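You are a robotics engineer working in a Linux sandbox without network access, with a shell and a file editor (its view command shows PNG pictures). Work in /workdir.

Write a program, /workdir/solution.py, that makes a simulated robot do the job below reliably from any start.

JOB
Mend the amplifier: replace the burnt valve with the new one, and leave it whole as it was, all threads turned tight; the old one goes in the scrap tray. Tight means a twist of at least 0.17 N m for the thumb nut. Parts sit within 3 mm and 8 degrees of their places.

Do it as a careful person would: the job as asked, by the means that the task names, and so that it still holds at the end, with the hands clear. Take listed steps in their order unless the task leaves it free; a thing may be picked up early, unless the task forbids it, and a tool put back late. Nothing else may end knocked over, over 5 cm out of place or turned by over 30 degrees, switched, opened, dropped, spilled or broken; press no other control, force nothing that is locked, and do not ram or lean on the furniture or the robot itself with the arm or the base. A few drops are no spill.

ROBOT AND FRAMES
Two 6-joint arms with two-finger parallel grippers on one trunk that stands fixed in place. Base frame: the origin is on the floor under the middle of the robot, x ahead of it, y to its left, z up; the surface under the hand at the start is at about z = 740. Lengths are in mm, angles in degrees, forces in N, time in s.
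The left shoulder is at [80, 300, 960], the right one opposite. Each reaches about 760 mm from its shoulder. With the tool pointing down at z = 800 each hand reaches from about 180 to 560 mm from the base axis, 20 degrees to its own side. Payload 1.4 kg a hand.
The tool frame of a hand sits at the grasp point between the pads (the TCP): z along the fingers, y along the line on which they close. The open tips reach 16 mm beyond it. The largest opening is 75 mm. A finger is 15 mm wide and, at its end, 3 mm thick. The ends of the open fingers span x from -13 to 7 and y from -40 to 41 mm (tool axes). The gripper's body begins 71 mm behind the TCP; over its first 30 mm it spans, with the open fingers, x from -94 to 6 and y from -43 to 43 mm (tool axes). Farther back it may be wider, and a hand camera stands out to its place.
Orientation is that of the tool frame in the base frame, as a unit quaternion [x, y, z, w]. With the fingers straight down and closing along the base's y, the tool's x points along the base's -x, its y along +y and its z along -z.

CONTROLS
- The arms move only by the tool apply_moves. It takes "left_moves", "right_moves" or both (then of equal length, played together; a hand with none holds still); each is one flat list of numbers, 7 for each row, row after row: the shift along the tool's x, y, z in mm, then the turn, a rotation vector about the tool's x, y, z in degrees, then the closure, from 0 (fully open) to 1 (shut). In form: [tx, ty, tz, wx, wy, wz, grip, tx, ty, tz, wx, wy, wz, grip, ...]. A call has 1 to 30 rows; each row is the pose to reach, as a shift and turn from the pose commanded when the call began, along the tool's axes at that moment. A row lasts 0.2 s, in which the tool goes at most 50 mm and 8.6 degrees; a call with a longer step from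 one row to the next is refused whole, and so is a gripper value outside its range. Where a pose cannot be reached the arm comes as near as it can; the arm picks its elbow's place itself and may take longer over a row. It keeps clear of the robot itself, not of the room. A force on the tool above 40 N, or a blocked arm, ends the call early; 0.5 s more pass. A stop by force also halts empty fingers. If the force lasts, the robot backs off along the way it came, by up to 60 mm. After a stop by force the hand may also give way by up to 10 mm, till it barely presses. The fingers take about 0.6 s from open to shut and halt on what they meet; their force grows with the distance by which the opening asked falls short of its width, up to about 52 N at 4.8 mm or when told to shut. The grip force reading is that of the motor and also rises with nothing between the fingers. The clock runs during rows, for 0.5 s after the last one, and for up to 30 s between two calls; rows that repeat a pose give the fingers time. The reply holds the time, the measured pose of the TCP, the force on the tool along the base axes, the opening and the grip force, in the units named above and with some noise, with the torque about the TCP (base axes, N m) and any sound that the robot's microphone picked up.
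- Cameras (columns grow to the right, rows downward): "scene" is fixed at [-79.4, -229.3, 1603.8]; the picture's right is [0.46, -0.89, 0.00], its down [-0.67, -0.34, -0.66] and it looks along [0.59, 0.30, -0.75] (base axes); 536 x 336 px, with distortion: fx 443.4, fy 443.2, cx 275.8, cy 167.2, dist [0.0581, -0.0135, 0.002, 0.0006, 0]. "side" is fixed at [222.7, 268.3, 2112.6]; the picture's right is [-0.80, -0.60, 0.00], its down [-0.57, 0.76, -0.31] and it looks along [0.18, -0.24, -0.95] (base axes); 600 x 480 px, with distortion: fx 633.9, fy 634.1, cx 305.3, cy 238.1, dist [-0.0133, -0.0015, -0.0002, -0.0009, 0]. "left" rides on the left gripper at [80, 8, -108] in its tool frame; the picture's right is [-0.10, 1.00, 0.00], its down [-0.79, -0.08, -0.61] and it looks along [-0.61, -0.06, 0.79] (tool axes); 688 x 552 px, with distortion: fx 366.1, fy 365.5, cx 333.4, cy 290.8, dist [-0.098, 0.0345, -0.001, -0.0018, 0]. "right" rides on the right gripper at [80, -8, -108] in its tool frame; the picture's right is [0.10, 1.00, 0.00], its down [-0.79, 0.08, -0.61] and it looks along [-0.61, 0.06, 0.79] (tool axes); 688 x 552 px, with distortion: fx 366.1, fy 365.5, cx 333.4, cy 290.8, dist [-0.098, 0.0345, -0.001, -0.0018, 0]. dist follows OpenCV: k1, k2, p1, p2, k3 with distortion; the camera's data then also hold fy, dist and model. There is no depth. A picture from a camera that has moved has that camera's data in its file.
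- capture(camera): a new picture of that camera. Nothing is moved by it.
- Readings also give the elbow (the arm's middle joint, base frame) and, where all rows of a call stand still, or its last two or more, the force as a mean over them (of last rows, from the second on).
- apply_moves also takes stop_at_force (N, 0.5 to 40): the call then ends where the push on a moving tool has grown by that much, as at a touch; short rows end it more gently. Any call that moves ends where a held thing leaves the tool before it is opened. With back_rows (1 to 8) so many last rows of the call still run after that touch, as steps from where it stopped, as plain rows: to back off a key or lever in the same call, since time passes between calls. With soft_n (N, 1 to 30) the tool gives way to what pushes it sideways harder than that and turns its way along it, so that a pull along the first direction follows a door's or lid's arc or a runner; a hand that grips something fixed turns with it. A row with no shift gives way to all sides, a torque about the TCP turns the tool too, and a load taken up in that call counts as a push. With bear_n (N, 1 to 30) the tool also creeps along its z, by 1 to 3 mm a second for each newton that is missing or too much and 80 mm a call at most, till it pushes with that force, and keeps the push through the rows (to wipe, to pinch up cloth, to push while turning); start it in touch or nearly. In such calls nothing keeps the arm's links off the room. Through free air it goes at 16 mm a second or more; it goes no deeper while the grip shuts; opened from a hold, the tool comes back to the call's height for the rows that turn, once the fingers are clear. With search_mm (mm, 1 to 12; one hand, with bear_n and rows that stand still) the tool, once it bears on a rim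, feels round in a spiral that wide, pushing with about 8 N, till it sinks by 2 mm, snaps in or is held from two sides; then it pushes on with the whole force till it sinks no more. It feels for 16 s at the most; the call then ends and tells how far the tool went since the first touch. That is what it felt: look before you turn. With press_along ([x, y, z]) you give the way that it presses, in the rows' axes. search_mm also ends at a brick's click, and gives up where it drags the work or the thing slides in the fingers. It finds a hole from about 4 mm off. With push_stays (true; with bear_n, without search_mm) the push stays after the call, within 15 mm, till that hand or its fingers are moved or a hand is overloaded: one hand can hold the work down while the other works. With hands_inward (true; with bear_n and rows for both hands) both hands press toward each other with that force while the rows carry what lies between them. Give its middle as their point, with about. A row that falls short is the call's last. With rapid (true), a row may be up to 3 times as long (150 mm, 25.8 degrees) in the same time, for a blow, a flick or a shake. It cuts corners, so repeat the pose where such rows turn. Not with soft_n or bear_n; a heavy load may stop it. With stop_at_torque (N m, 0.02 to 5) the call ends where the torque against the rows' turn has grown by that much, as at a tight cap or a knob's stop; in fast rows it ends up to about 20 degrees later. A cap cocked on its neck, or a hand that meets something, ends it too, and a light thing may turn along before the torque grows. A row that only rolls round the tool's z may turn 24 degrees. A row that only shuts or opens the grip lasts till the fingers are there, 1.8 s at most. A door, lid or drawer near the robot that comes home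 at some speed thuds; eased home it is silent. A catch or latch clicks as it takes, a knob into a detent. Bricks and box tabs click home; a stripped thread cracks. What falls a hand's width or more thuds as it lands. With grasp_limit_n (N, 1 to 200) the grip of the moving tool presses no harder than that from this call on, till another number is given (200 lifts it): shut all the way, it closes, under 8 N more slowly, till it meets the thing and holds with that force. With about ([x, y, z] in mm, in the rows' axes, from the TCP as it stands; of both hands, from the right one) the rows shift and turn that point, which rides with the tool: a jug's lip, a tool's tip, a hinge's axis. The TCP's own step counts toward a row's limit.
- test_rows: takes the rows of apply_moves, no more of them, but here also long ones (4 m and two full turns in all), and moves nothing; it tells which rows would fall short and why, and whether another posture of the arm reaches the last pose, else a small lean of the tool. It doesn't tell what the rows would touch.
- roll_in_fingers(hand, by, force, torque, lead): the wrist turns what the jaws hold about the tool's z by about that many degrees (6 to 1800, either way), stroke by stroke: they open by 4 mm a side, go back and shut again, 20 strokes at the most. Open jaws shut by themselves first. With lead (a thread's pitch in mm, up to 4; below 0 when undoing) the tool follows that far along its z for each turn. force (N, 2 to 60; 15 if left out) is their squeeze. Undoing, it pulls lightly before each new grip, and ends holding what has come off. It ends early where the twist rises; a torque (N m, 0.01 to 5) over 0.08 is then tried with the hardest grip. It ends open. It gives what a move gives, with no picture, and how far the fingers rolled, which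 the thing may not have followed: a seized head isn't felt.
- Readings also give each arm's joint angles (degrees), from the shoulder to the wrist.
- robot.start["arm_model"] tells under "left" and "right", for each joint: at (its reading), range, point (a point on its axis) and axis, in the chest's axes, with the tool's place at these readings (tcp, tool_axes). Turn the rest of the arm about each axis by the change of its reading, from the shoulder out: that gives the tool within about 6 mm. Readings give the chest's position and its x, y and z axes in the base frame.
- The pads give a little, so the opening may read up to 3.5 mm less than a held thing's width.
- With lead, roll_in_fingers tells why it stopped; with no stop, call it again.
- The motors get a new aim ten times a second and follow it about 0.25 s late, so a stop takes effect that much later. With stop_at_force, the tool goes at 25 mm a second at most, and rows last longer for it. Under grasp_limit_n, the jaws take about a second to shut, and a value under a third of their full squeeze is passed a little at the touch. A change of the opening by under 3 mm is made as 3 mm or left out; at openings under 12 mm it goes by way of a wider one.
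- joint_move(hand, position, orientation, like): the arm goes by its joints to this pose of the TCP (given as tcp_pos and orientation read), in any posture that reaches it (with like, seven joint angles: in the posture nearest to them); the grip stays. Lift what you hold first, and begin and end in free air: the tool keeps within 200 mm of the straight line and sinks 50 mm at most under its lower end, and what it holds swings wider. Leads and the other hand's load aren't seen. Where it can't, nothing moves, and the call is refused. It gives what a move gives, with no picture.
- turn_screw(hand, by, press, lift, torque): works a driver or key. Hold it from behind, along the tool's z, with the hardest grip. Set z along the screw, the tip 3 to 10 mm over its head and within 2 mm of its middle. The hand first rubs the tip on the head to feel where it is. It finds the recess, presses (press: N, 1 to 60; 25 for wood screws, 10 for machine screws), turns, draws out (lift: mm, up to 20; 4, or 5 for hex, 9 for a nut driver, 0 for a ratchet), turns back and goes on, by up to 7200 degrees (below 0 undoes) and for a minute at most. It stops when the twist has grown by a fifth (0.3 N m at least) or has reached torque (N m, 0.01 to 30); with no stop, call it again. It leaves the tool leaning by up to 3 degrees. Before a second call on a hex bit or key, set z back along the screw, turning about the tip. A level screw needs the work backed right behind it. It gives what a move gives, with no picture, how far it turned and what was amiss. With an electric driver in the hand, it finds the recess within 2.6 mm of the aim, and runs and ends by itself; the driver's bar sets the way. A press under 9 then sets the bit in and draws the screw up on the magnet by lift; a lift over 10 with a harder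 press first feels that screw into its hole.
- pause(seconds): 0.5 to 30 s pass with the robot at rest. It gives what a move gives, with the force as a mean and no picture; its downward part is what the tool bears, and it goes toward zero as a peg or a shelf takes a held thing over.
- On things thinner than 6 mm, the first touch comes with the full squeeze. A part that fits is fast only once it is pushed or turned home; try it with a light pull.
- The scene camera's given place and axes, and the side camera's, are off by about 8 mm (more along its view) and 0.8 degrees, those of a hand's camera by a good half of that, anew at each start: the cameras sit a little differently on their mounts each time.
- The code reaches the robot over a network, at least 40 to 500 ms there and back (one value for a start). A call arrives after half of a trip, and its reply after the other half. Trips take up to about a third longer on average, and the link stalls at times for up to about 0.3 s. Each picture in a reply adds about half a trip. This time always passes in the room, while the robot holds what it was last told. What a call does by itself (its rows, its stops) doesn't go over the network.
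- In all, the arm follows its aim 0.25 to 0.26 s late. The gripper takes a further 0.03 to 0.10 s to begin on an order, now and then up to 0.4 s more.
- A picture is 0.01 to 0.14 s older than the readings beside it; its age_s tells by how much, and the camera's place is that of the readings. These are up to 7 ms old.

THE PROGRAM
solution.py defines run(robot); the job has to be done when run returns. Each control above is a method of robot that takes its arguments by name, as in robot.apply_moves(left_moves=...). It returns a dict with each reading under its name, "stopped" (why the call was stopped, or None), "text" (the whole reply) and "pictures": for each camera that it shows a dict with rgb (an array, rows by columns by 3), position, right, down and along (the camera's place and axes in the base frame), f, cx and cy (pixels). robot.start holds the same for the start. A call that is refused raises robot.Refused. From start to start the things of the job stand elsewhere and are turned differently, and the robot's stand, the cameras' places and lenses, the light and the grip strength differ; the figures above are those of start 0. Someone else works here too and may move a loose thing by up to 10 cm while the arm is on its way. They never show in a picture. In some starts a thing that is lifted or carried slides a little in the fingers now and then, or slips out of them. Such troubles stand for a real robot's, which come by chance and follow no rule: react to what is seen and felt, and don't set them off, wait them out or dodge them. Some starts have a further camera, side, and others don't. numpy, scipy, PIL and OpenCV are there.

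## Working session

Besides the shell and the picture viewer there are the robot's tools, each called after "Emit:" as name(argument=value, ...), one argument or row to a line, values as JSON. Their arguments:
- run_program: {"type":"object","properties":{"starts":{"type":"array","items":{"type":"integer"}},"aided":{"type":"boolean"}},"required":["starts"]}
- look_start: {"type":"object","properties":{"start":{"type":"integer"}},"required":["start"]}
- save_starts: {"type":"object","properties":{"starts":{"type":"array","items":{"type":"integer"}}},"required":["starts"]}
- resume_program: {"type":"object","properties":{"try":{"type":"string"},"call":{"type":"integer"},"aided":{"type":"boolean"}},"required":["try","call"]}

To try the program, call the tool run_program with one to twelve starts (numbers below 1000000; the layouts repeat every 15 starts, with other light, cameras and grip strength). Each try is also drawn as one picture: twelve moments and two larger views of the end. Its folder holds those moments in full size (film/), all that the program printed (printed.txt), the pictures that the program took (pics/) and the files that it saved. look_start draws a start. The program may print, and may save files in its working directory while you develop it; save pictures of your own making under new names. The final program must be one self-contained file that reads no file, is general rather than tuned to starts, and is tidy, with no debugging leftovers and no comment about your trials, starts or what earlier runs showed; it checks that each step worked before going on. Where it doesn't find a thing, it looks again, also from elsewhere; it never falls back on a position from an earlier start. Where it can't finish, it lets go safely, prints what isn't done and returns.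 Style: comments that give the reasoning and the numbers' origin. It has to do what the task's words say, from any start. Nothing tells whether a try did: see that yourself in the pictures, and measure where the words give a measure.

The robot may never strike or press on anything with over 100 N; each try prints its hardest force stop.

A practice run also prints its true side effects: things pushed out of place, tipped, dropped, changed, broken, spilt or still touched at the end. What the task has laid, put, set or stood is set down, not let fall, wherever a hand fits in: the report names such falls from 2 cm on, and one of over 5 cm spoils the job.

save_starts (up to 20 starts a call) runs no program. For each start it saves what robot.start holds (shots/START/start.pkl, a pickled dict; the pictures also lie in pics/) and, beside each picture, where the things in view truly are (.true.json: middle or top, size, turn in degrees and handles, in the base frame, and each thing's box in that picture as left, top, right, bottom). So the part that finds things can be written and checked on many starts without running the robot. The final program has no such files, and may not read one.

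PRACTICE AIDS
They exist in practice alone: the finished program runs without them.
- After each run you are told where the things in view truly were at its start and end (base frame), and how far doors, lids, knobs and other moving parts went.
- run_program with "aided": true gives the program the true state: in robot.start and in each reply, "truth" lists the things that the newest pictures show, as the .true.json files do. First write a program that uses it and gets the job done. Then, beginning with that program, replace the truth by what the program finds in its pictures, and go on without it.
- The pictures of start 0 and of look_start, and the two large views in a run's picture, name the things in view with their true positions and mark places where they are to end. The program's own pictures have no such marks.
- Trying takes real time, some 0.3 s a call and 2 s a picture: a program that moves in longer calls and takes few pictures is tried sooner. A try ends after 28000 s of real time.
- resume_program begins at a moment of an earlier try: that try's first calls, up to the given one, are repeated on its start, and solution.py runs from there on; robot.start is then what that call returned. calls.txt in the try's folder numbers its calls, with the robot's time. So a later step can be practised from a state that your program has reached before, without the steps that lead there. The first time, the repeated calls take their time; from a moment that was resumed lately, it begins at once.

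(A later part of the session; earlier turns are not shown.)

```bash
cd /workdir && for d in $(ls -d runs/* | tail -2); do echo $d; grep -v -e ' cal ' -e '    x ' -e 'settle' -e stroke $d/log.txt | cut -c1-200 | head -120; done
```

```text
runs/013_start0
[0 0s] STEP 0 find call 0 real 0.02
[4 4s] amp [ 447.65 -166.78] -134.39 [0.5058454227337504, 0.4842943190669831]
[4 4s] STEP 1 calibrate call 4 real 11.79
[27 53s] tips [221.51 225.75 442.87 244.25] [ 0.19 78.6   0.1 ] [-11.44   0.04  10.48] [-0.88 -0.13  0.97]
[27 53s] STEP 2 fake call 27 real 27.71
[28 53s] STEP 3 nut call 28 real 28.22
[32 60s]   match (0.53, 194, array([-0.43, -0.29, -0.48, -0.08,  0.14,  0.11]))
[90 254s] STEP 4 nut call 90 real 112.76
[91 254s]   match (0.49, 41, array([-0.05, -0.47, -0.58,  0.13, -0.31,  0.  ]))
[91 254s] park 0.45 [ 91.7   69.02 865.81]
[96 266s] set down [ 0.6  -0.18  0.63  0.07 -0.19 -0.14]
[100 269s]   match (0.45, 49, array([ 0.47, -0.07,  0.07,  0.  ,  0.  ,  0.  ]))
[100 269s] [([496.0, -99.0, 897.0], -135.0, 0), ([414.0, -284.0, 853.0], -91.0, 0)]
[100 269s] STEP 5 nut call 100 real 119.44
[103 273s]   match (0.53, 246, array([ 1.13, -0.43,  0.62,  0.05, -0.06, -0.01]))
[176 486s] STEP 6 nut call 176 real 205.6
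[177 486s]   match (0.5, 46, array([ 0.23, -1.91, -2.71,  0.72, -0.12,  0.  ]))
[177 486s] park 0.62 [-94.11  70.34 879.93]
[182 497s] set down [ 0.37  0.36  1.71  0.13 -0.28 -0.02]
[186 501s]   match (0.37, 43, array([-0.02, -0.13, -0.1 ,  0.  ,  0.  ,  0.  ]))
[186 501s] [([544.0, -155.0, 865.0], 176.0, 0), ([414.0, -284.0, 853.0], -91.0, 0)]
[186 501s] STEP 7 cage call 186 real 212.4
[186 501s] cage [180.    22.74  -3.57] 0.84 1.0 2.5
[186 501s] spot [   0. -230.  -56.] 45.0
[190 508s]   match (0.57, 168, array([ 0.16,  0.15,  0.52,  0.1 , -0.09,  0.02]))
[195 516s] grip 9.4
[196 517s] lift [-0.04 -0.02  5.69 -0.1   0.29 -0.  ] 9.4 [-0.6, 0.5, -7.1]
[197 517s]   match (0.18, 32, array([-0.01, -0.61, -0.3 , -0.08, -0.13, -0.02]))
[197 517s] Traceback (most recent call last):
  File "solution.py", line 1297, in go
    try: step()
         ~~~~^^
  File "solution.py", line 1163, in lift_cage
    self.check_grasp([1.5, 1.5, 1.5, 2, 2, 1], HANDLE)
    ~~~~~~~~~~~~~~~~^^^^^^^^^^^^^^^^^^^^^^^^^^^^^^^^^^
  File "solution.py", line 1104, in check_grasp
    raise Trouble("the thing is not in the fingers as it should be")
<run_path>.Trouble: the thing is not in the fingers as it should be

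[197 517s] Traceback (most recent call last):
  File "solution.py", line 1305, in run
    try: _run(r)
         ~~~~^^^
  File "solution.py", line 1220, in run
    step()
    ~~~~^^
  File "solution.py", line 1297, in go
    try: step()
         ~~~~^^
  File "solution.py", line 1163, in lift_cage
    self.check_grasp([1.5, 1.5, 1.5, 2, 2, 1], HANDLE)
    ~~~~~~~~~~~~~~~~^^^^^^^^^^^^^^^^^^^^^^^^^^^^^^^^^^
  File "solution.py", line 1104, in check_grasp
    raise Trouble("the thing is not in the fingers as it should be")
<run_path>.Trouble: the thing is not in the fingers as it should be

[197 517s] real time 219.35
runs/013_start3
[0 0s] STEP 0 find call 0 real 0.02
[4 4s] amp [466.64 118.08] -90.08 [0.43123554935215613, 0.2943736824379399]
[4 4s] STEP 1 calibrate call 4 real 8.28
[25 58s] tips [236.15 263.   434.6  247.5 ] [-0.22 78.6  -0.14] [ 2.05 -0.15  2.24] [-0.11 -0.27  1.62]
[25 58s] STEP 2 fake call 25 real 24.89
[26 58s] STEP 3 nut call 26 real 25.47
[29 64s]   match (0.36, 104, array([ 0.56,  0.56,  1.49, -0.03,  0.01,  0.  ]))
[99 283s] STEP 4 nut call 99 real 116.35
[100 283s]   match (0.38, 31, array([-0.25, -0.22, -0.92, -0.14,  0.24,  0.  ]))
[100 283s] park 0.47 [ 55.58  68.54 866.17]
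[108 297s] set down [ 0.4  -0.15  3.75 -0.01 -0.64 -0.07]
[112 301s]   match (0.43, 45, array([ 1.69, -0.23, -0.36,  0.  ,  0.  ,  0.  ]))
[112 301s] [([471.0, 231.0, 897.0], -90.0, 0), ([546.0, 76.0, 853.0], -71.0, 0)]
[112 301s] STEP 5 nut call 112 real 123.71
[116 308s]   match (0.47, 204, array([-0.6 ,  0.04,  0.02, -0.03,  0.04, -0.12]))
[179 518s] STEP 6 nut call 179 real 214.02
[180 518s]   match (0.52, 41, array([-0.09, -1.02, -0.91,  0.37, -0.34,  0.  ]))
[180 518s] park 0.48 [-48.53  69.24 878.15]
[191 538s] set down [-0.14  0.1   1.64 -0.02 -0.07 -0.12]
[195 543s]   match (0.49, 59, array([1.16, 0.12, 0.26, 0.  , 0.  , 0.  ]))
[195 543s] [([543.0, 179.0, 865.0], 10.0, 0), ([546.0, 76.0, 853.0], -71.0, 0)]
[195 543s] STEP 7 cage call 195 real 223.11
[195 543s] cage [ 0.   21.67 12.76] 0.81 1.0 2.5
[195 543s] spot [  25. -210.  -56.] 0.0
[199 551s]   match (0.58, 206, array([ 0.6 ,  0.05,  0.54, -0.17,  0.02, -0.02]))
[203 558s] grip 9.4
[204 560s] lift [-0.16  0.07  7.78  0.11  0.26  0.  ] 9.4 [0.2, 0.1, -6.4]
[205 560s]   match (0.24, 63, array([-0.48, -0.1 , -0.31,  0.02,  0.14,  0.01]))
[205 560s] Traceback (most recent call last):
  File "solution.py", line 1297, in go
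    try: step()
         ~~~~^^
  File "solution.py", line 1163, in lift_cage
    self.check_grasp([1.5, 1.5, 1.5, 2, 2, 1], HANDLE)
    ~~~~~~~~~~~~~~~~^^^^^^^^^^^^^^^^^^^^^^^^^^^^^^^^^^
  File "solution.py", line 1104, in check_grasp
    raise Trouble("the thing is not in the fingers as it should be")
<run_path>.Trouble: the thing is not in the fingers as it should be

[205 560s] Traceback (most recent call last):
  File "solution.py", line 1305, in run
    try: _run(r)
         ~~~~^^^
  File "solution.py", line 1220, in run
    step()
    ~~~~^^
  File "solution.py", line 1297, in go
    try: step()
         ~~~~^^
  File "solution.py", line 1163, in lift_cage
    self.check_grasp([1.5, 1.5, 1.5, 2, 2, 1], HANDLE)
    ~~~~~~~~~~~~~~~~^^^^^^^^^^^^^^^^^^^^^^^^^^^^^^^^^^
  File "solution.py", line 1104, in check_grasp
    raise Trouble("the thing is not in the fingers as it should be")
<run_path>.Trouble: the thing is not in the fingers as it should be

[205 560s] real time 229.37
```

```bash
cd /workdir && ls && wc -l src/*.py && cat build.py && cat dev/wrap.py
```

```text
build.py
dev
pics
runs
shots
solution.py
src
start0
v
  163 src/10_geometry.py
  295 src/20_vision.py
  311 src/30_arm.py
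   57 src/40_parts.py
  215 src/50_job.py
  173 src/60_nuts.py
    6 src/90_run.py
 1220 total
"""build.py [RUN K [LAST]] -> dev solution.py (restoring RUN's state before step K; RUN '-' = none); build.py final ; build.py off RUN K -> offline replay in /workdir/off"""
import sys,glob,ast,os,shutil,pickle
src=''.join(open(f).read() for f in sorted(glob.glob('/workdir/src/*.py')))
a=sys.argv[1:]
def dev(rep,k,last=99): return src+open('/workdir/dev/wrap.py').read().replace('REPLAY',repr(rep)).replace('UPTO',str(k)).replace('LAST',str(last))
if a[:1]==['final']:
    lines=src.split('\n');drop=set()
    for n in ast.walk(ast.parse(src)):
        if isinstance(n,ast.Expr) and isinstance(n.value,ast.Call) and getattr(n.value.func,'id','') in('LOG','SHOW'): drop|=set(range(n.lineno-1,n.end_lineno))
    out='\n'.join(l for i,l in enumerate(lines) if i not in drop);ast.parse(out);assert 'TRUTH' not in out
    open('/workdir/solution.py','w').write(out)
elif a[:1]==['off']:
    shutil.rmtree('/workdir/off',ignore_errors=True);os.makedirs('/workdir/off');os.chdir('/workdir/off')
    open('off.py','w').write(dev(a[1],int(a[2]) if a[2:] else 0));import runpy;runpy.run_path('off.py')['run'](None)
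else:
    rep=a[0] if a and a[0]!='-' else None
    open('/workdir/solution.py','w').write(dev(rep,int(a[1]) if a else 0,int(a[2]) if a[2:] else 99))
    if rep: print('resume',rep,'call',pickle.load(open('/workdir/runs/%s/state_%s.pkl'%(rep,a[1]),'rb'))['n'])
open('/workdir/dev/sol.py','w').write(dev(None,0))


# ======== development wrapper
import pickle as _pk, os as _os, time as _time, traceback as _tb
np.set_printoptions(precision=2, suppress=True, linewidth=200)
_W = dict(n=0, quiet=False, t=0, f=None, shown=0, truth=None)
def LOG(*a):
    if _W["f"] is None: _W["f"] = open("log.txt", "w")
    a = [round(float(x), 2) if isinstance(x, (float, np.floating)) else x for x in a]
    print("[%d %.0fs]" % (_W["n"], _W["t"]), *a, file=_W["f"], flush=True)
def TRUTH(name):
    return [t for t in _W["truth"] or [] if name in t["name"]]
def SHOW(tag, view, found, *more):
    im = cv2.LUT(view.rgb[..., ::-1].copy(), (255 * (np.arange(256) / 255) ** .7).astype(np.uint8))
    cv2.drawContours(im, cv2.findContours(view.hidden, cv2.RETR_LIST, cv2.CHAIN_APPROX_SIMPLE)[0], -1, (120, 60, 0), 1)
    for f in (found,) + more:
        if f:
            for p, w, s in zip(view.project(apply(f.motion, f.outline.points)), f.weights, f.seen):
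                if s: cv2.circle(im, tuple(np.int32(p * 16)), 10, (0, 255, 0) if w > .25 else (255, 0, 255), -1, cv2.LINE_AA, 4)
    _os.makedirs("dbg", exist_ok=True); _W["shown"] += 1
    cv2.imwrite("dbg/%04d_%03d_%s.jpg" % (_W["n"], _W["shown"], tag), im, [1, 93])
class _Done(BaseException): pass
class _Robot:
    def __init__(s, robot, replay=None):
        s.robot, s.log = robot, []
        s.old = _pk.load(open("/workdir/runs/%s/log.pkl" % replay, "rb")) if replay else None
        s.start = s.old["start"] if replay else robot.start
        s.Refused = robot.Refused if robot else RuntimeError
        _W["truth"] = s.start.get("truth")
    def __getattr__(s, name):
        def call(**kw):
            _W["n"] += 1
            if s.robot is None:
                if _W["n"] > len(s.old["log"]): raise _Done()
                e = s.old["log"][_W["n"] - 1]
                if e["name"] != name: LOG("replay differs", e["name"], name); raise _Done()
                r = e["r"]
            else:
                try: r = getattr(s.robot, name)(**kw)
                except s.Refused as x: r = dict(refused=str(x))
            s.log.append(dict(name=name, kw=kw, r=r))
            if "refused" in r: LOG("REFUSED", name, r["refused"]); raise s.Refused(r["refused"])
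            _W["t"] = r.get("time", _W["t"]); _W["truth"] = r.get("truth", _W["truth"])
            x = [l for l in r["text"].split("\n") if not l.startswith(("left_", "right_", "chest", "time", "taken")) and "joints allow" not in l]
            if x: LOG("  TEXT", name, x)
            return r
        return call
def _freeze(job):
    seen = {}
    def f(x):
        if isinstance(x, (Arm, Thing)):
            if id(x) not in seen:
                seen[id(x)] = None
                seen[id(x)] = (type(x).__name__, {k: f(v) for k, v in x.__dict__.items() if k not in ("robot", "fixed_edges")})
            return ("@", id(x))
        if isinstance(x, list): return [f(v) for v in x]
        if isinstance(x, dict): return {k: f(v) for k, v in x.items() if k != "pictures"}
        return x
    return dict(job=f({k: v for k, v in job.__dict__.items() if k != "robot"}), seen=seen, n=_W["n"])
def _thaw(job, st):
    objs = {i: Arm(job.robot, d["hand"]) if c == "Arm" else make(d["name"], d["pose"]) if d["name"] in MODELS else Thing(d["name"], d["pose"], d["solids"]) for i, (c, d) in st["seen"].items()}
    def f(x):
        if isinstance(x, tuple) and len(x) == 2 and isinstance(x[0], str) and x[0] == "@": return objs[x[1]]
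        if isinstance(x, list): return [f(v) for v in x]
        if isinstance(x, dict): return {k: f(v) for k, v in x.items()}
        return x
    for i, (c, d) in st["seen"].items(): objs[i].__dict__.update({k: f(v) for k, v in d.items() if k not in ("solids", "spheres", "step", "weight")})
    job.__dict__.update(f(st["job"])); _W["n"] = st["n"]
_run, _steps = run, Job.steps
def run(robot, replay=REPLAY, first=UPTO):
    r = _Robot(robot, replay); t = _time.time()
    def steps(job):
        def marked(k, name, step):
            def go():
                if k not in done:
                    done.add(k); _pk.dump(_freeze(job), open("state_%d.pkl" % k, "wb")); LOG("STEP", k, name, "call", _W["n"], "real", _time.time() - t)
                try: step()
                except Trouble: LOG(_tb.format_exc()[-700:]); raise
            return name, go
        if replay and first:
            _thaw(job, _pk.load(open("/workdir/runs/%s/state_%d.pkl" % (replay, first), "rb"))); r.log = r.old["log"][:_W["n"]]
        done = set()
        return [marked(k, *s) for k, s in enumerate(_steps(job))][first:LAST]
    Job.steps = steps
    try: _run(r)
    except _Done: LOG("replay ends")
    except Exception: LOG(_tb.format_exc()); print(_tb.format_exc()[-600:])
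    finally:
        LOG("real time", _time.time() - t)
        if robot: _pk.dump(dict(start=r.start, log=r.log), open("log.pkl", "wb"))
```

```bash
cd /workdir && cat src/00*.py 2>/dev/null; cat src/10_geometry.py src/20_vision.py
```

```text
"""Replace the amplifier's burnt valve.  Lengths in mm, angles in degrees, forces in N."""
import cv2
import numpy as np
from numpy.linalg import inv, norm
from scipy.spatial.transform import Rotation

TABLE = 740.0
UP = np.array([0.0, 0.0, 1.0])


class Trouble(Exception):
    """A step did not work out."""


# ---------------------------------------------------------------- frames

def rot(x=0.0, y=0.0, z=0.0):
    """Rotation matrix of a rotation vector."""
    return cv2.Rodrigues(np.radians([float(x), float(y), float(z)]))[0]


def rotvec(R):
    return Rotation.from_matrix(R[..., :3, :3]).as_rotvec(degrees=True)


def frame(p=(0, 0, 0), R=None):
    T = np.eye(4)
    T[:3, 3] = p
    if R is not None:
        T[:3, :3] = R
    return T


def placed(x, y, yaw, z=0.0):
    return frame((x, y, z), rot(z=yaw))


def apply(T, points):
    return np.asarray(points, float) @ T[:3, :3].T + T[:3, 3]


def unit(v):
    return v / np.maximum(norm(v, axis=-1, keepdims=True), 1e-9)


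def wrap(angle):
    return (angle + 180) % 360 - 180


def bearing(v):
    return float(np.degrees(np.arctan2(v[1], v[0])))


def heading(angle):
    return np.array([np.cos(np.radians(angle)), np.sin(np.radians(angle)), 0.0])


def between(a, b):
    """Angle between two directions."""
    return float(np.degrees(np.arccos(np.clip(unit(a) @ unit(b), -1, 1))))


def motion(x, pivot):
    """Rigid motion: a turn by x[3:] about the pivot, then a shift by x[:3]."""
    R = rot(*x[3:])
    return frame(pivot - R @ pivot + x[:3], R)


def motion_of(M, pivot):
    return np.r_[apply(M, pivot) - pivot, rotvec(M)]


def raised(T, dz):
    return frame(dz * UP) @ T


def blend(T0, T1, count):
    """Poses on the straight way from T0 to T1, without T0."""
    turn = rotvec(T1 @ inv(T0))
    return [frame(T0[:3, 3] + s * (T1[:3, 3] - T0[:3, 3]), rot(*(s * turn)) @ T0[:3, :3])
            for s in np.arange(1, count + 1) / count]


def attitude(yaw, pitch, lean=0.0):
    """Tool axes.  With all three zero the fingers point down and the camera is behind them (-x);
    pitch swings the fingers forward about their closing line, lean swings them sideways."""
    return rot(z=yaw) @ rot(x=lean) @ rot(y=-pitch) @ np.diag([-1.0, 1.0, -1.0])


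def tool_at(place, R, point=(0, 0, 0)):
    """The tool's pose that brings the given point of it to a place."""
    return frame(place - R @ point, R)


# ---------------------------------------------------------------- kinematics
# The chain of robot.start["arm_model"] with the upper arm upright and the forearm level, both arms
# counted the same way round: base yaw, shoulder, elbow, wrist pitch, wrist yaw, roll.

SIDE = {"left": 1, "right": -1}
LINKS = np.array([[0, 0, 0], [20, 0, 0], [0, 0, 264], [245, 0, 60], [74, 0, 0], [0, 0, 0]], float)
AXES = (2, 1, 1, 1, 2, 0)
FLANGE = frame((166.3, 0, -44), rot(y=90))
LOW = np.array([-148, -88, -88, -88, -88, -118.0])
HIGH = np.array([148, 118, 85, 88, 88, 118.0])


def shoulder(hand):
    return np.array([60.0, 300.0 * SIDE[hand], 960.0])


def chain(hand, q):
    """Frames of the six joints and the tool, for one or many sets of joint angles."""
    q = np.radians(q)
    T = np.broadcast_to(frame(shoulder(hand)), q.shape[:-1] + (4, 4))
    frames = []
    for j, axis in enumerate(AXES):
        step = np.array(np.broadcast_to(frame(LINKS[j]), T.shape))
        a, b = (axis + 1) % 3, (axis + 2) % 3
        step[..., a, a] = step[..., b, b] = np.cos(q[..., j])
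        step[..., b, a] = np.sin(q[..., j])
        step[..., a, b] = -step[..., b, a]
        T = T @ step
        frames.append(T)
    return np.stack(frames + [T @ FLANGE], -3)


def forward(hand, q):
    return chain(hand, q)[..., 6, :, :]


def inverse(hand, T):
    """Elbow-up joint angles of one or many tool poses; NaN beyond the arm's length."""
    F = np.asarray(T) @ inv(FLANGE)
    wrist = F[..., :3, 3] - shoulder(hand)
    yaw = np.arctan2(wrist[..., 1], wrist[..., 0])
    out = np.stack([np.cos(yaw), np.sin(yaw), 0 * yaw], -1)
    across = np.stack([-np.sin(yaw), np.cos(yaw), 0 * yaw], -1)
    along = F[..., :3, 0]
    swing = np.arcsin(np.clip((along * across).sum(-1), -1, 1))
    dip = (np.arctan2(-along[..., 2], (along * out).sum(-1)) + np.pi / 2) % (2 * np.pi) - np.pi / 2
    r = (wrist * out).sum(-1) - LINKS[1, 0] - LINKS[4, 0] * np.cos(dip)
    h = wrist[..., 2] + LINKS[4, 0] * np.sin(dip)
    a, b, d = norm(LINKS[2]), norm(LINKS[3]), np.hypot(r, h)
    with np.errstate(invalid="ignore"):
        upper = np.pi / 2 - np.arctan2(h, r) - np.arccos((a * a + d * d - b * b) / (2 * a * d))
        elbow = np.arcsin((a * a + b * b - d * d) / (2 * a * b)) + np.arctan2(LINKS[3, 2], LINKS[3, 0])
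    normal = out * np.sin(dip)[..., None] + UP * np.cos(dip)[..., None]
    roll = np.arctan2((F[..., :3, 1] * normal).sum(-1), (F[..., :3, 2] * normal).sum(-1))
    return np.degrees(np.stack([yaw, upper, elbow, dip - upper - elbow, swing, roll], -1))


def slack(q):
    """Degrees left to the nearest joint limit.  The elbow is straight at -76 degrees; from -62 on
    small corrections of the tool would need large ones of the joints, so that counts as a limit."""
    left = np.minimum(np.minimum(q - LOW, HIGH - q).min(-1), q[..., 2] + 62)
    return np.nan_to_num(left, nan=-99.0)


def tool_slopes(hand, q, point=(0, 0, 0)):
    """Columns: shift of a point of the tool and the tool's turn, for one degree of each joint."""
    F = chain(hand, q)
    axes = F[np.arange(6), :3, AXES]
    return np.c_[np.radians(np.cross(axes, apply(F[6], point) - F[:6, :3, 3])), axes].T

# ---------------------------------------------------------------- edge fitting
# Things are modelled as boxes and cylinders.  Their visible edges are projected into a picture and
# moved till they lie on colour steps of the expected kind.

# Typical RGB of each material's top and side faces; only the ratios between them are used.
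COLOURS = {
    "table": ((160, 108, 62), (160, 108, 62)), "red": ((100, 48, 48), (85, 42, 32)),
    "dark": ((60, 56, 54), (44, 36, 32)), "cream": ((165, 145, 110), (165, 145, 110)),
    "brass": ((160, 122, 45), (105, 68, 20)), "steel": ((170, 160, 150), (110, 95, 85)),
    "slot": ((28, 20, 18), (28, 20, 18)), "white": ((190, 180, 165), (150, 135, 120)),
    "ply": ((190, 150, 90), (125, 90, 45)), "hole": ((100, 70, 35), (100, 70, 35)),
    "yellow": ((135, 105, 18), (110, 80, 12)), "glass": ((110, 92, 76), (110, 92, 76)),
    "black": ((45, 41, 39), (45, 41, 39)), "bore": ((60, 40, 12), (60, 40, 12)),
}


def features(rgb):
    """Log brightness, red over green, green over blue: their steps don't depend on light or cast."""
    r, g, b = np.moveaxis(np.log(np.asarray(rgb, np.float32) + 12), -1, 0)
    return np.stack([0.3 * (r + g), 1.6 * (r - g), 1.2 * (g - b)], -1)


FACE_FEATURES = features(np.reshape(list(COLOURS.values()), (-1, 3)))
FACE_INDEX = {name: 2 * i for i, name in enumerate(COLOURS)}


class View:
    """A picture with its camera; pose is the camera's frame (right, down, along)."""

    def __init__(self, picture):
        self.rgb = picture["rgb"]
        self.height, self.width = self.rgb.shape[:2]
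        self.K = np.array([[picture["f"], 0, picture["cx"]],
                           [0, picture.get("fy", picture["f"]), picture["cy"]], [0, 0, 1]])
        self.dist = np.array(picture.get("dist", np.zeros(5)), float)
        u, _, v = np.linalg.svd(np.c_[picture["right"], picture["down"], picture["along"]])
        self.pose = frame(picture["position"], u @ v)
        self.hidden = np.zeros((self.height, self.width), np.uint8)
        self.smooth = cv2.GaussianBlur(self.rgb.astype(np.float32), (0, 0), 0.7)
        self.features = features(self.smooth)
        self.slopes = {}

    @property
    def eye(self):
        return self.pose[:3, 3]

    def project(self, points):
        c = apply(inv(self.pose), points)
        x, y = np.moveaxis(c[..., :2] / np.maximum(c[..., 2:], 1e-3), -1, 0)
        k1, k2, p1, p2, k3 = self.dist
        r = np.minimum(x * x + y * y, 2.2)    # the lens polynomial only holds inside the picture
        g = 1 + r * (k1 + r * (k2 + r * k3))
        u = x * g + 2 * p1 * x * y + p2 * (r + 2 * x * x)
        v = y * g + p1 * (r + 2 * y * y) + 2 * p2 * x * y
        return np.stack([self.K[0, 0] * u + self.K[0, 2], self.K[1, 1] * v + self.K[1, 2]], -1)

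    def rays(self, pixels):
        n = cv2.undistortPointsIter(np.reshape(pixels, (-1, 1, 2)).astype(float), self.K, self.dist,
                                    None, None, (cv2.TERM_CRITERIA_COUNT, 20, 0)).reshape(-1, 2)
        return unit(np.c_[n, np.ones(len(n))] @ self.pose[:3, :3].T)

    def at_height(self, pixels, z):
        d = self.rays(pixels)
        return self.eye + d * ((z - self.eye[2]) / np.minimum(d[:, 2:], -1e-3))

    def sample(self, image, pixels, outside=0):
        p = np.atleast_3d(pixels).astype(np.float32) if pixels.ndim == 3 else pixels[None].astype(np.float32)
        how = cv2.INTER_NEAREST if image.dtype == np.uint8 else cv2.INTER_LINEAR
        got = cv2.remap(image, p[..., 0], p[..., 1], how, borderValue=outside)
        return got if pixels.ndim == 3 else got[0]

    def shows(self, pixels):
        """Which pixels are inside the picture and not covered by the hand."""
        return self.sample(self.hidden, pixels, 1) == 0

    def slope_table(self, blur):
        """Direction of the colour gradient at each pixel, blurred and flattened, with an empty border."""
        if not self.slopes:
            soft = cv2.GaussianBlur(self.features, (0, 0), 1.0)
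            g = np.concatenate([cv2.Sobel(soft, cv2.CV_32F, 1, 0), cv2.Sobel(soft, cv2.CV_32F, 0, 1)], 2) / 8
            g /= np.sqrt((g * g).sum(2, keepdims=True) + 0.035 ** 2)    # wood grain stays below 0.035
            g[self.hidden > 0] = 0
            self.slopes[0] = g
        if blur not in self.slopes:
            soft = cv2.GaussianBlur(self.slopes[0], (0, 0), blur)
            self.slopes[blur] = np.pad(soft, ((1, 1), (1, 1), (0, 0))).reshape(-1, 6)
        return self.slopes[blur]

    def edge_score(self, pixels, expected, blur):
        """How well each set of pixels lies on gradients like the expected ones."""
        u, v = np.moveaxis(np.clip(pixels + 1.5, 0, (self.width + 1, self.height + 1)).astype(np.int32), -1, 0)
        return np.einsum("zpk,pk->z", self.slope_table(blur).take(v * (self.width + 2) + u, 0), expected)


class Body:
    """A rigid thing.  Solids are (material, box) with box = (x0, x1, y0, y1, z0, z1) or (material,
    cylinder) with cylinder = (x, y, radius, z0, z1).  Material None only hides what lies behind."""

    def __init__(self, solids, pose=None, step=3.0):
        self.solids, self.step = solids, step
        self.pose = np.eye(4) if pose is None else pose
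        parts = [part for k, (material, size) in enumerate(solids) if material for part in self.rims(k, size)]
        self.fixed_edges = parts

    def rims(self, k, size):
        if len(size) == 5:
            x, y, r, z0, z1 = size
            a = np.linspace(0, 2 * np.pi, max(10, int(9 * r / self.step)), endpoint=False)
            for z in (z0, z1) if z1 - z0 > 1 else (z1,):
                yield k, np.c_[x + r * np.cos(a), y + r * np.sin(a), z + 0 * a], np.c_[-np.sin(a), np.cos(a), 0 * a]
            return
        spans = np.reshape(size, (3, 2))
        faces = [s if s[1] - s[0] > 1 else s[1:] for s in spans]
        for a, (lo, hi) in enumerate(spans):
            if hi - lo > 5:
                t = np.linspace(lo + 2.5, hi - 2.5, max(1, int((hi - lo - 2) / self.step)))
                for u in faces[(a + 1) % 3]:
                    for v in faces[(a + 2) % 3]:
                        yield k, np.roll(np.c_[t, u + 0 * t, v + 0 * t], a, 1), np.tile(np.eye(3)[a], (len(t), 1))

    def edges(self, eye):
        """Points and directions of all edges, with the cylinders' outlines as seen from the eye."""
        ex, ey, _ = apply(inv(self.pose), eye)
        parts = list(self.fixed_edges)
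        for k, (material, size) in enumerate(self.solids):
            if material and len(size) == 5 and size[4] - size[3] > 4:
                x, y, r, z0, z1 = size
                z = np.arange(z0 + 1.5, z1 - 1, 0.7 * self.step)
                half = np.degrees(np.arccos(r / max(np.hypot(ex - x, ey - y), r)))
                for angle in bearing((ex - x, ey - y)) + np.array([-half, half]):
                    parts.append((k, (x, y, 0) + r * heading(angle) + z[:, None] * UP, np.tile(UP, (len(z), 1))))
        solid = np.concatenate([np.full(len(p), k) for k, p, _ in parts])
        return (apply(self.pose, np.vstack([p for _, p, _ in parts])),
                np.vstack([d for _, _, d in parts]) @ self.pose[:3, :3].T, solid)

    def intercept(self, eye, rays, depth, face):
        """Shorten depth, and note the face, where a ray meets this body first."""
        o, d = apply(inv(self.pose), eye), rays @ self.pose[:3, :3]
        d = np.where(np.abs(d) < 1e-9, 1e-9, d)
        for material, size in self.solids:
            if len(size) == 6:
                t = np.sort((np.reshape(size, (3, 2)) - o[:, None]) / d[:, :, None], 2)
                enter, leave, cap = t[:, :, 0].max(1), t[:, :, 1].min(1), t[:, 2, 0]
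            else:
                c = o[:2] - size[:2]
                a, b = (d[:, :2] ** 2).sum(1), d[:, :2] @ c
                root = np.sqrt(np.maximum(b * b - a * (c @ c - size[2] ** 2), 0))
                cap, end = np.sort((np.array(size[3:]) - o[2]) / d[:, 2:], 1).T
                enter, leave = np.maximum((-b - root) / a, cap), np.minimum((-b + root) / a, end)
            hit = (enter < leave) & (enter > 0) & (enter < depth)
            depth[hit] = enter[hit]
            face[hit] = FACE_INDEX[material] + (cap < enter)[hit] if material else -1


def cast(bodies, eye, rays):
    """Distance to, and face index of, what each ray meets first; the table if nothing else."""
    depth = np.where(rays[:, 2] < -0.02, (TABLE - eye[2]) / np.minimum(rays[:, 2], -0.02), 5000.0)
    face = np.zeros(len(rays), int)
    for body in bodies:
        body.intercept(eye, rays, depth, face)
    return depth, face


class Outline:
    """The visible edge points of some bodies, with the normal and the colour step of each.
    aloft: what lies behind them need not be the table, it may as well be pale or dark."""

    def __init__(self, view, bodies, others=(), border=0, aloft=False):
        found = [body.edges(view.eye) for body in bodies]
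        points, tangents, solid = (np.concatenate(part) for part in zip(*found))
        body = np.concatenate([np.full(len(part[0]), i) for i, part in enumerate(found)])
        rays, distance = unit(points - view.eye), norm(points - view.eye, axis=1)
        across = np.cross(rays, tangents)
        aside = unit(across) * 1.5 / view.K[0, 0]
        (t1, f1), (t2, f2) = (cast([*bodies, *others], view.eye, unit(rays + s * aside)) for s in (1, -1))
        step = FACE_FEATURES[f1] - FACE_FEATURES[f2]
        pixels = view.project(points)
        keep = ((np.abs(np.minimum(t1, t2) - distance) < 1.5 + 4.5 * distance / view.K[0, 0])
                & (f1 >= 0) & (f2 >= 0) & (norm(step, axis=1) > 0.05) & (norm(across, axis=1) > 0.25)
                & (rays @ view.pose[:3, 2] > 0.4) & (pixels > 3 - border).all(1)
                & (pixels < np.array([view.width, view.height]) - 4 + border).all(1))
        self.points, self.steps, pixels = points[keep], unit(step[keep]), pixels[keep]
        self.body, self.solid = body[keep], solid[keep]
        self.rivals = []
        for face in (FACE_INDEX["white"], FACE_INDEX["black"]) if aloft else ():
            rival = (FACE_FEATURES[np.where(f1, f1, face)] - FACE_FEATURES[np.where(f2, f2, face)])[keep]
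            self.rivals.append(unit(rival) * (norm(rival, axis=1, keepdims=True) > 0.2))
        along = unit(view.project(self.points + 0.2 * tangents[keep]) - pixels)
        self.normals = along[:, ::-1] * (-1, 1)
        side = view.project(self.points + 0.2 * unit(across[keep])) - pixels
        self.normals *= np.sign((side * self.normals).sum(1))[:, None]

    def gradients(self):
        return (self.normals[:, :, None] * self.steps[:, None, :]).reshape(-1, 6).astype(np.float32)


def pixel_jacobian(view, points, pivot):
    here = view.project(points)
    return np.stack([view.project(apply(motion(d, pivot), points)) - here for d in 0.02 * np.eye(6)], -1) / 0.02


def rough_guesses(view, outline, spread, pivot):
    """The few best of some thousand random motions, narrowed down on ever sharper gradients."""
    rng = np.random.default_rng(0)
    some = rng.permutation(len(outline.points))[:260]
    pixels, expected = view.project(outline.points[some]), outline.gradients()[some]
    J = pixel_jacobian(view, outline.points[some], pivot) @ spread
    across = np.einsum("pi,pik->pk", outline.normals[some], J)
    metric = across.T @ across / len(across)    # z @ metric @ z: mean square shift of the edges in pixels
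    size = spread.shape[1]
    guesses = rng.normal(size=(2400, size)) * rng.choice([0.5, 1, 1, 1], (2400, 1))
    for blur, reach, keep in ((4, 4, 40), (4, 2.5, 30), (2, 1.5, 20), (2, 1, 12), (1, 0.6, 4)):
        moved = pixels + (guesses @ J.reshape(-1, size).T).reshape(len(guesses), -1, 2)
        ranked = guesses[np.argsort(-view.edge_score(moved, expected, blur))[:600]]
        best = []
        while len(ranked) and len(best) < keep:
            best.append(ranked[0])
            d = ranked - ranked[0]
            ranked = ranked[((d @ metric) * d).sum(1) > max(1.3 * reach, 2.5) ** 2]
        jitter = np.linalg.cholesky(inv(metric / reach ** 2 + 4 * np.eye(size)))
        guesses = np.vstack([best, np.repeat(best, 35, 0) + rng.normal(size=(35 * len(best), size)) @ jitter.T])
    return best


def edge_candidates(view, pixels, outline, reach):
    """Along each normal: where the picture's edges lie (pixels) and how like the expected step they are."""
    t = np.arange(-reach - 1, reach + 1.01, 0.5)
    line = pixels[:, None] + t[None, :, None] * outline.normals[:, None]
    along = 1.2 * (outline.normals[:, ::-1] * (-1, 1))[:, None]
    colour, plain = (sum(view.sample(image, line + s * along) for s in (-1, 0, 1)) / 3
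                     for image in (view.features, view.smooth))
    seen = view.shows(line).all(1) & view.shows(line[:, [0, -1]] + 2 * along).all(1)
    step = (colour[:, 2:] - colour[:, :-2])[:, 1:-1]
    size = norm(step, axis=2) + 1e-6
    cosine = np.einsum("ptk,rpk->rpt", step, [outline.steps, *outline.rivals]).max(0) / size
    likeness = np.clip(cosine, 0, 1) ** 2 * np.minimum(size / 0.06, 1)
    # The place comes from the plain values, as the logarithm would pull it to the dark side.
    slope = norm(plain[:, 2:] - plain[:, :-2], axis=2)
    a, b, c = slope[:, :-2], slope[:, 1:-1], slope[:, 2:]
    peak = (b > a) & (b >= c) & (size > 0.018) & seen[:, None]
    place = t[2:-2] + 0.25 * peak * (a - c) / np.minimum(a - 2 * b + c, -1e-6)
    return place, peak * likeness * np.sqrt(b / (b.max(1, keepdims=True) + 1e-6)), seen


class Fit:
    """Robust least squares for the motion spread @ z (z of unit variance) of an outline."""

    # Edges are found to half a pixel, but some eight neighbouring points share each error.
    VARIANCE = 0.5 ** 2 * 8

    def __init__(self, view, outline, spread, pivot, z, reaches):
        rows = np.arange(len(outline.points))
        for reach in reaches:
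            points = apply(motion(spread @ z, pivot), outline.points)
            place, likeness, self.seen = edge_candidates(view, view.project(points), outline, reach)
            full = np.einsum("pi,pik->pk", outline.normals, pixel_jacobian(view, points, pivot))
            J, dz = full @ spread, np.zeros(len(z))
            for width in np.maximum(reach * np.array([0.5, 0.35, 0.25, 0.2, 0.2]), 0.6):
                weights = likeness / (1 + ((place - (J @ dz)[:, None]) / width) ** 2) ** 2
                pick = weights.argmax(1)
                self.weights, target = weights[rows, pick], place[rows, pick]
                A = J.T * self.weights / self.VARIANCE
                dz = np.linalg.solve(A @ J + np.eye(len(z)), A @ target - z)
            z = z + dz
        self.z, self.outline, self.residuals = z, outline, target - J @ dz
        self.information = (full.T * self.weights) @ full / self.VARIANCE
        self.motion = motion(spread @ z, pivot)
        self.support = float(self.weights.sum())
        self.quality = self.support / max(int(self.seen.sum()), 12)


def fit(view, bodies, spread, pivot, others=(), aloft=False):
    """The motion that lays the bodies on the picture, or None if they are out of view.
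    spread: six deviations (shift, turn about the pivot) or a root of their covariance."""
    spread = np.diag(spread) if np.ndim(spread) == 1 else spread
    spread, pivot = spread[:, spread.any(0)].astype(float), np.array(pivot, float)
    outline = Outline(view, bodies, others, 30, aloft)
    if len(outline.points) < 8:
        return None
    guesses = rough_guesses(view, outline, spread, pivot) + [np.zeros(spread.shape[1])]
    best = max((Fit(view, outline, spread, pivot, z, (5, 2.5)) for z in guesses),
               key=lambda f: f.support - 0.5 * f.z @ f.z)
    # What is visible, and where cylinders have their outline, has changed with the motion.
    before = [body.pose for body in bodies]
    for body in bodies:
        body.pose = best.motion @ body.pose
    outline = Outline(view, bodies, others, 0, aloft)
    for body, pose in zip(bodies, before):
        body.pose = pose
    if len(outline.points) < 8:
        return None
    outline.points = apply(inv(best.motion), outline.points)
    return Fit(view, outline, spread, pivot, best.z, (3, 2))
```

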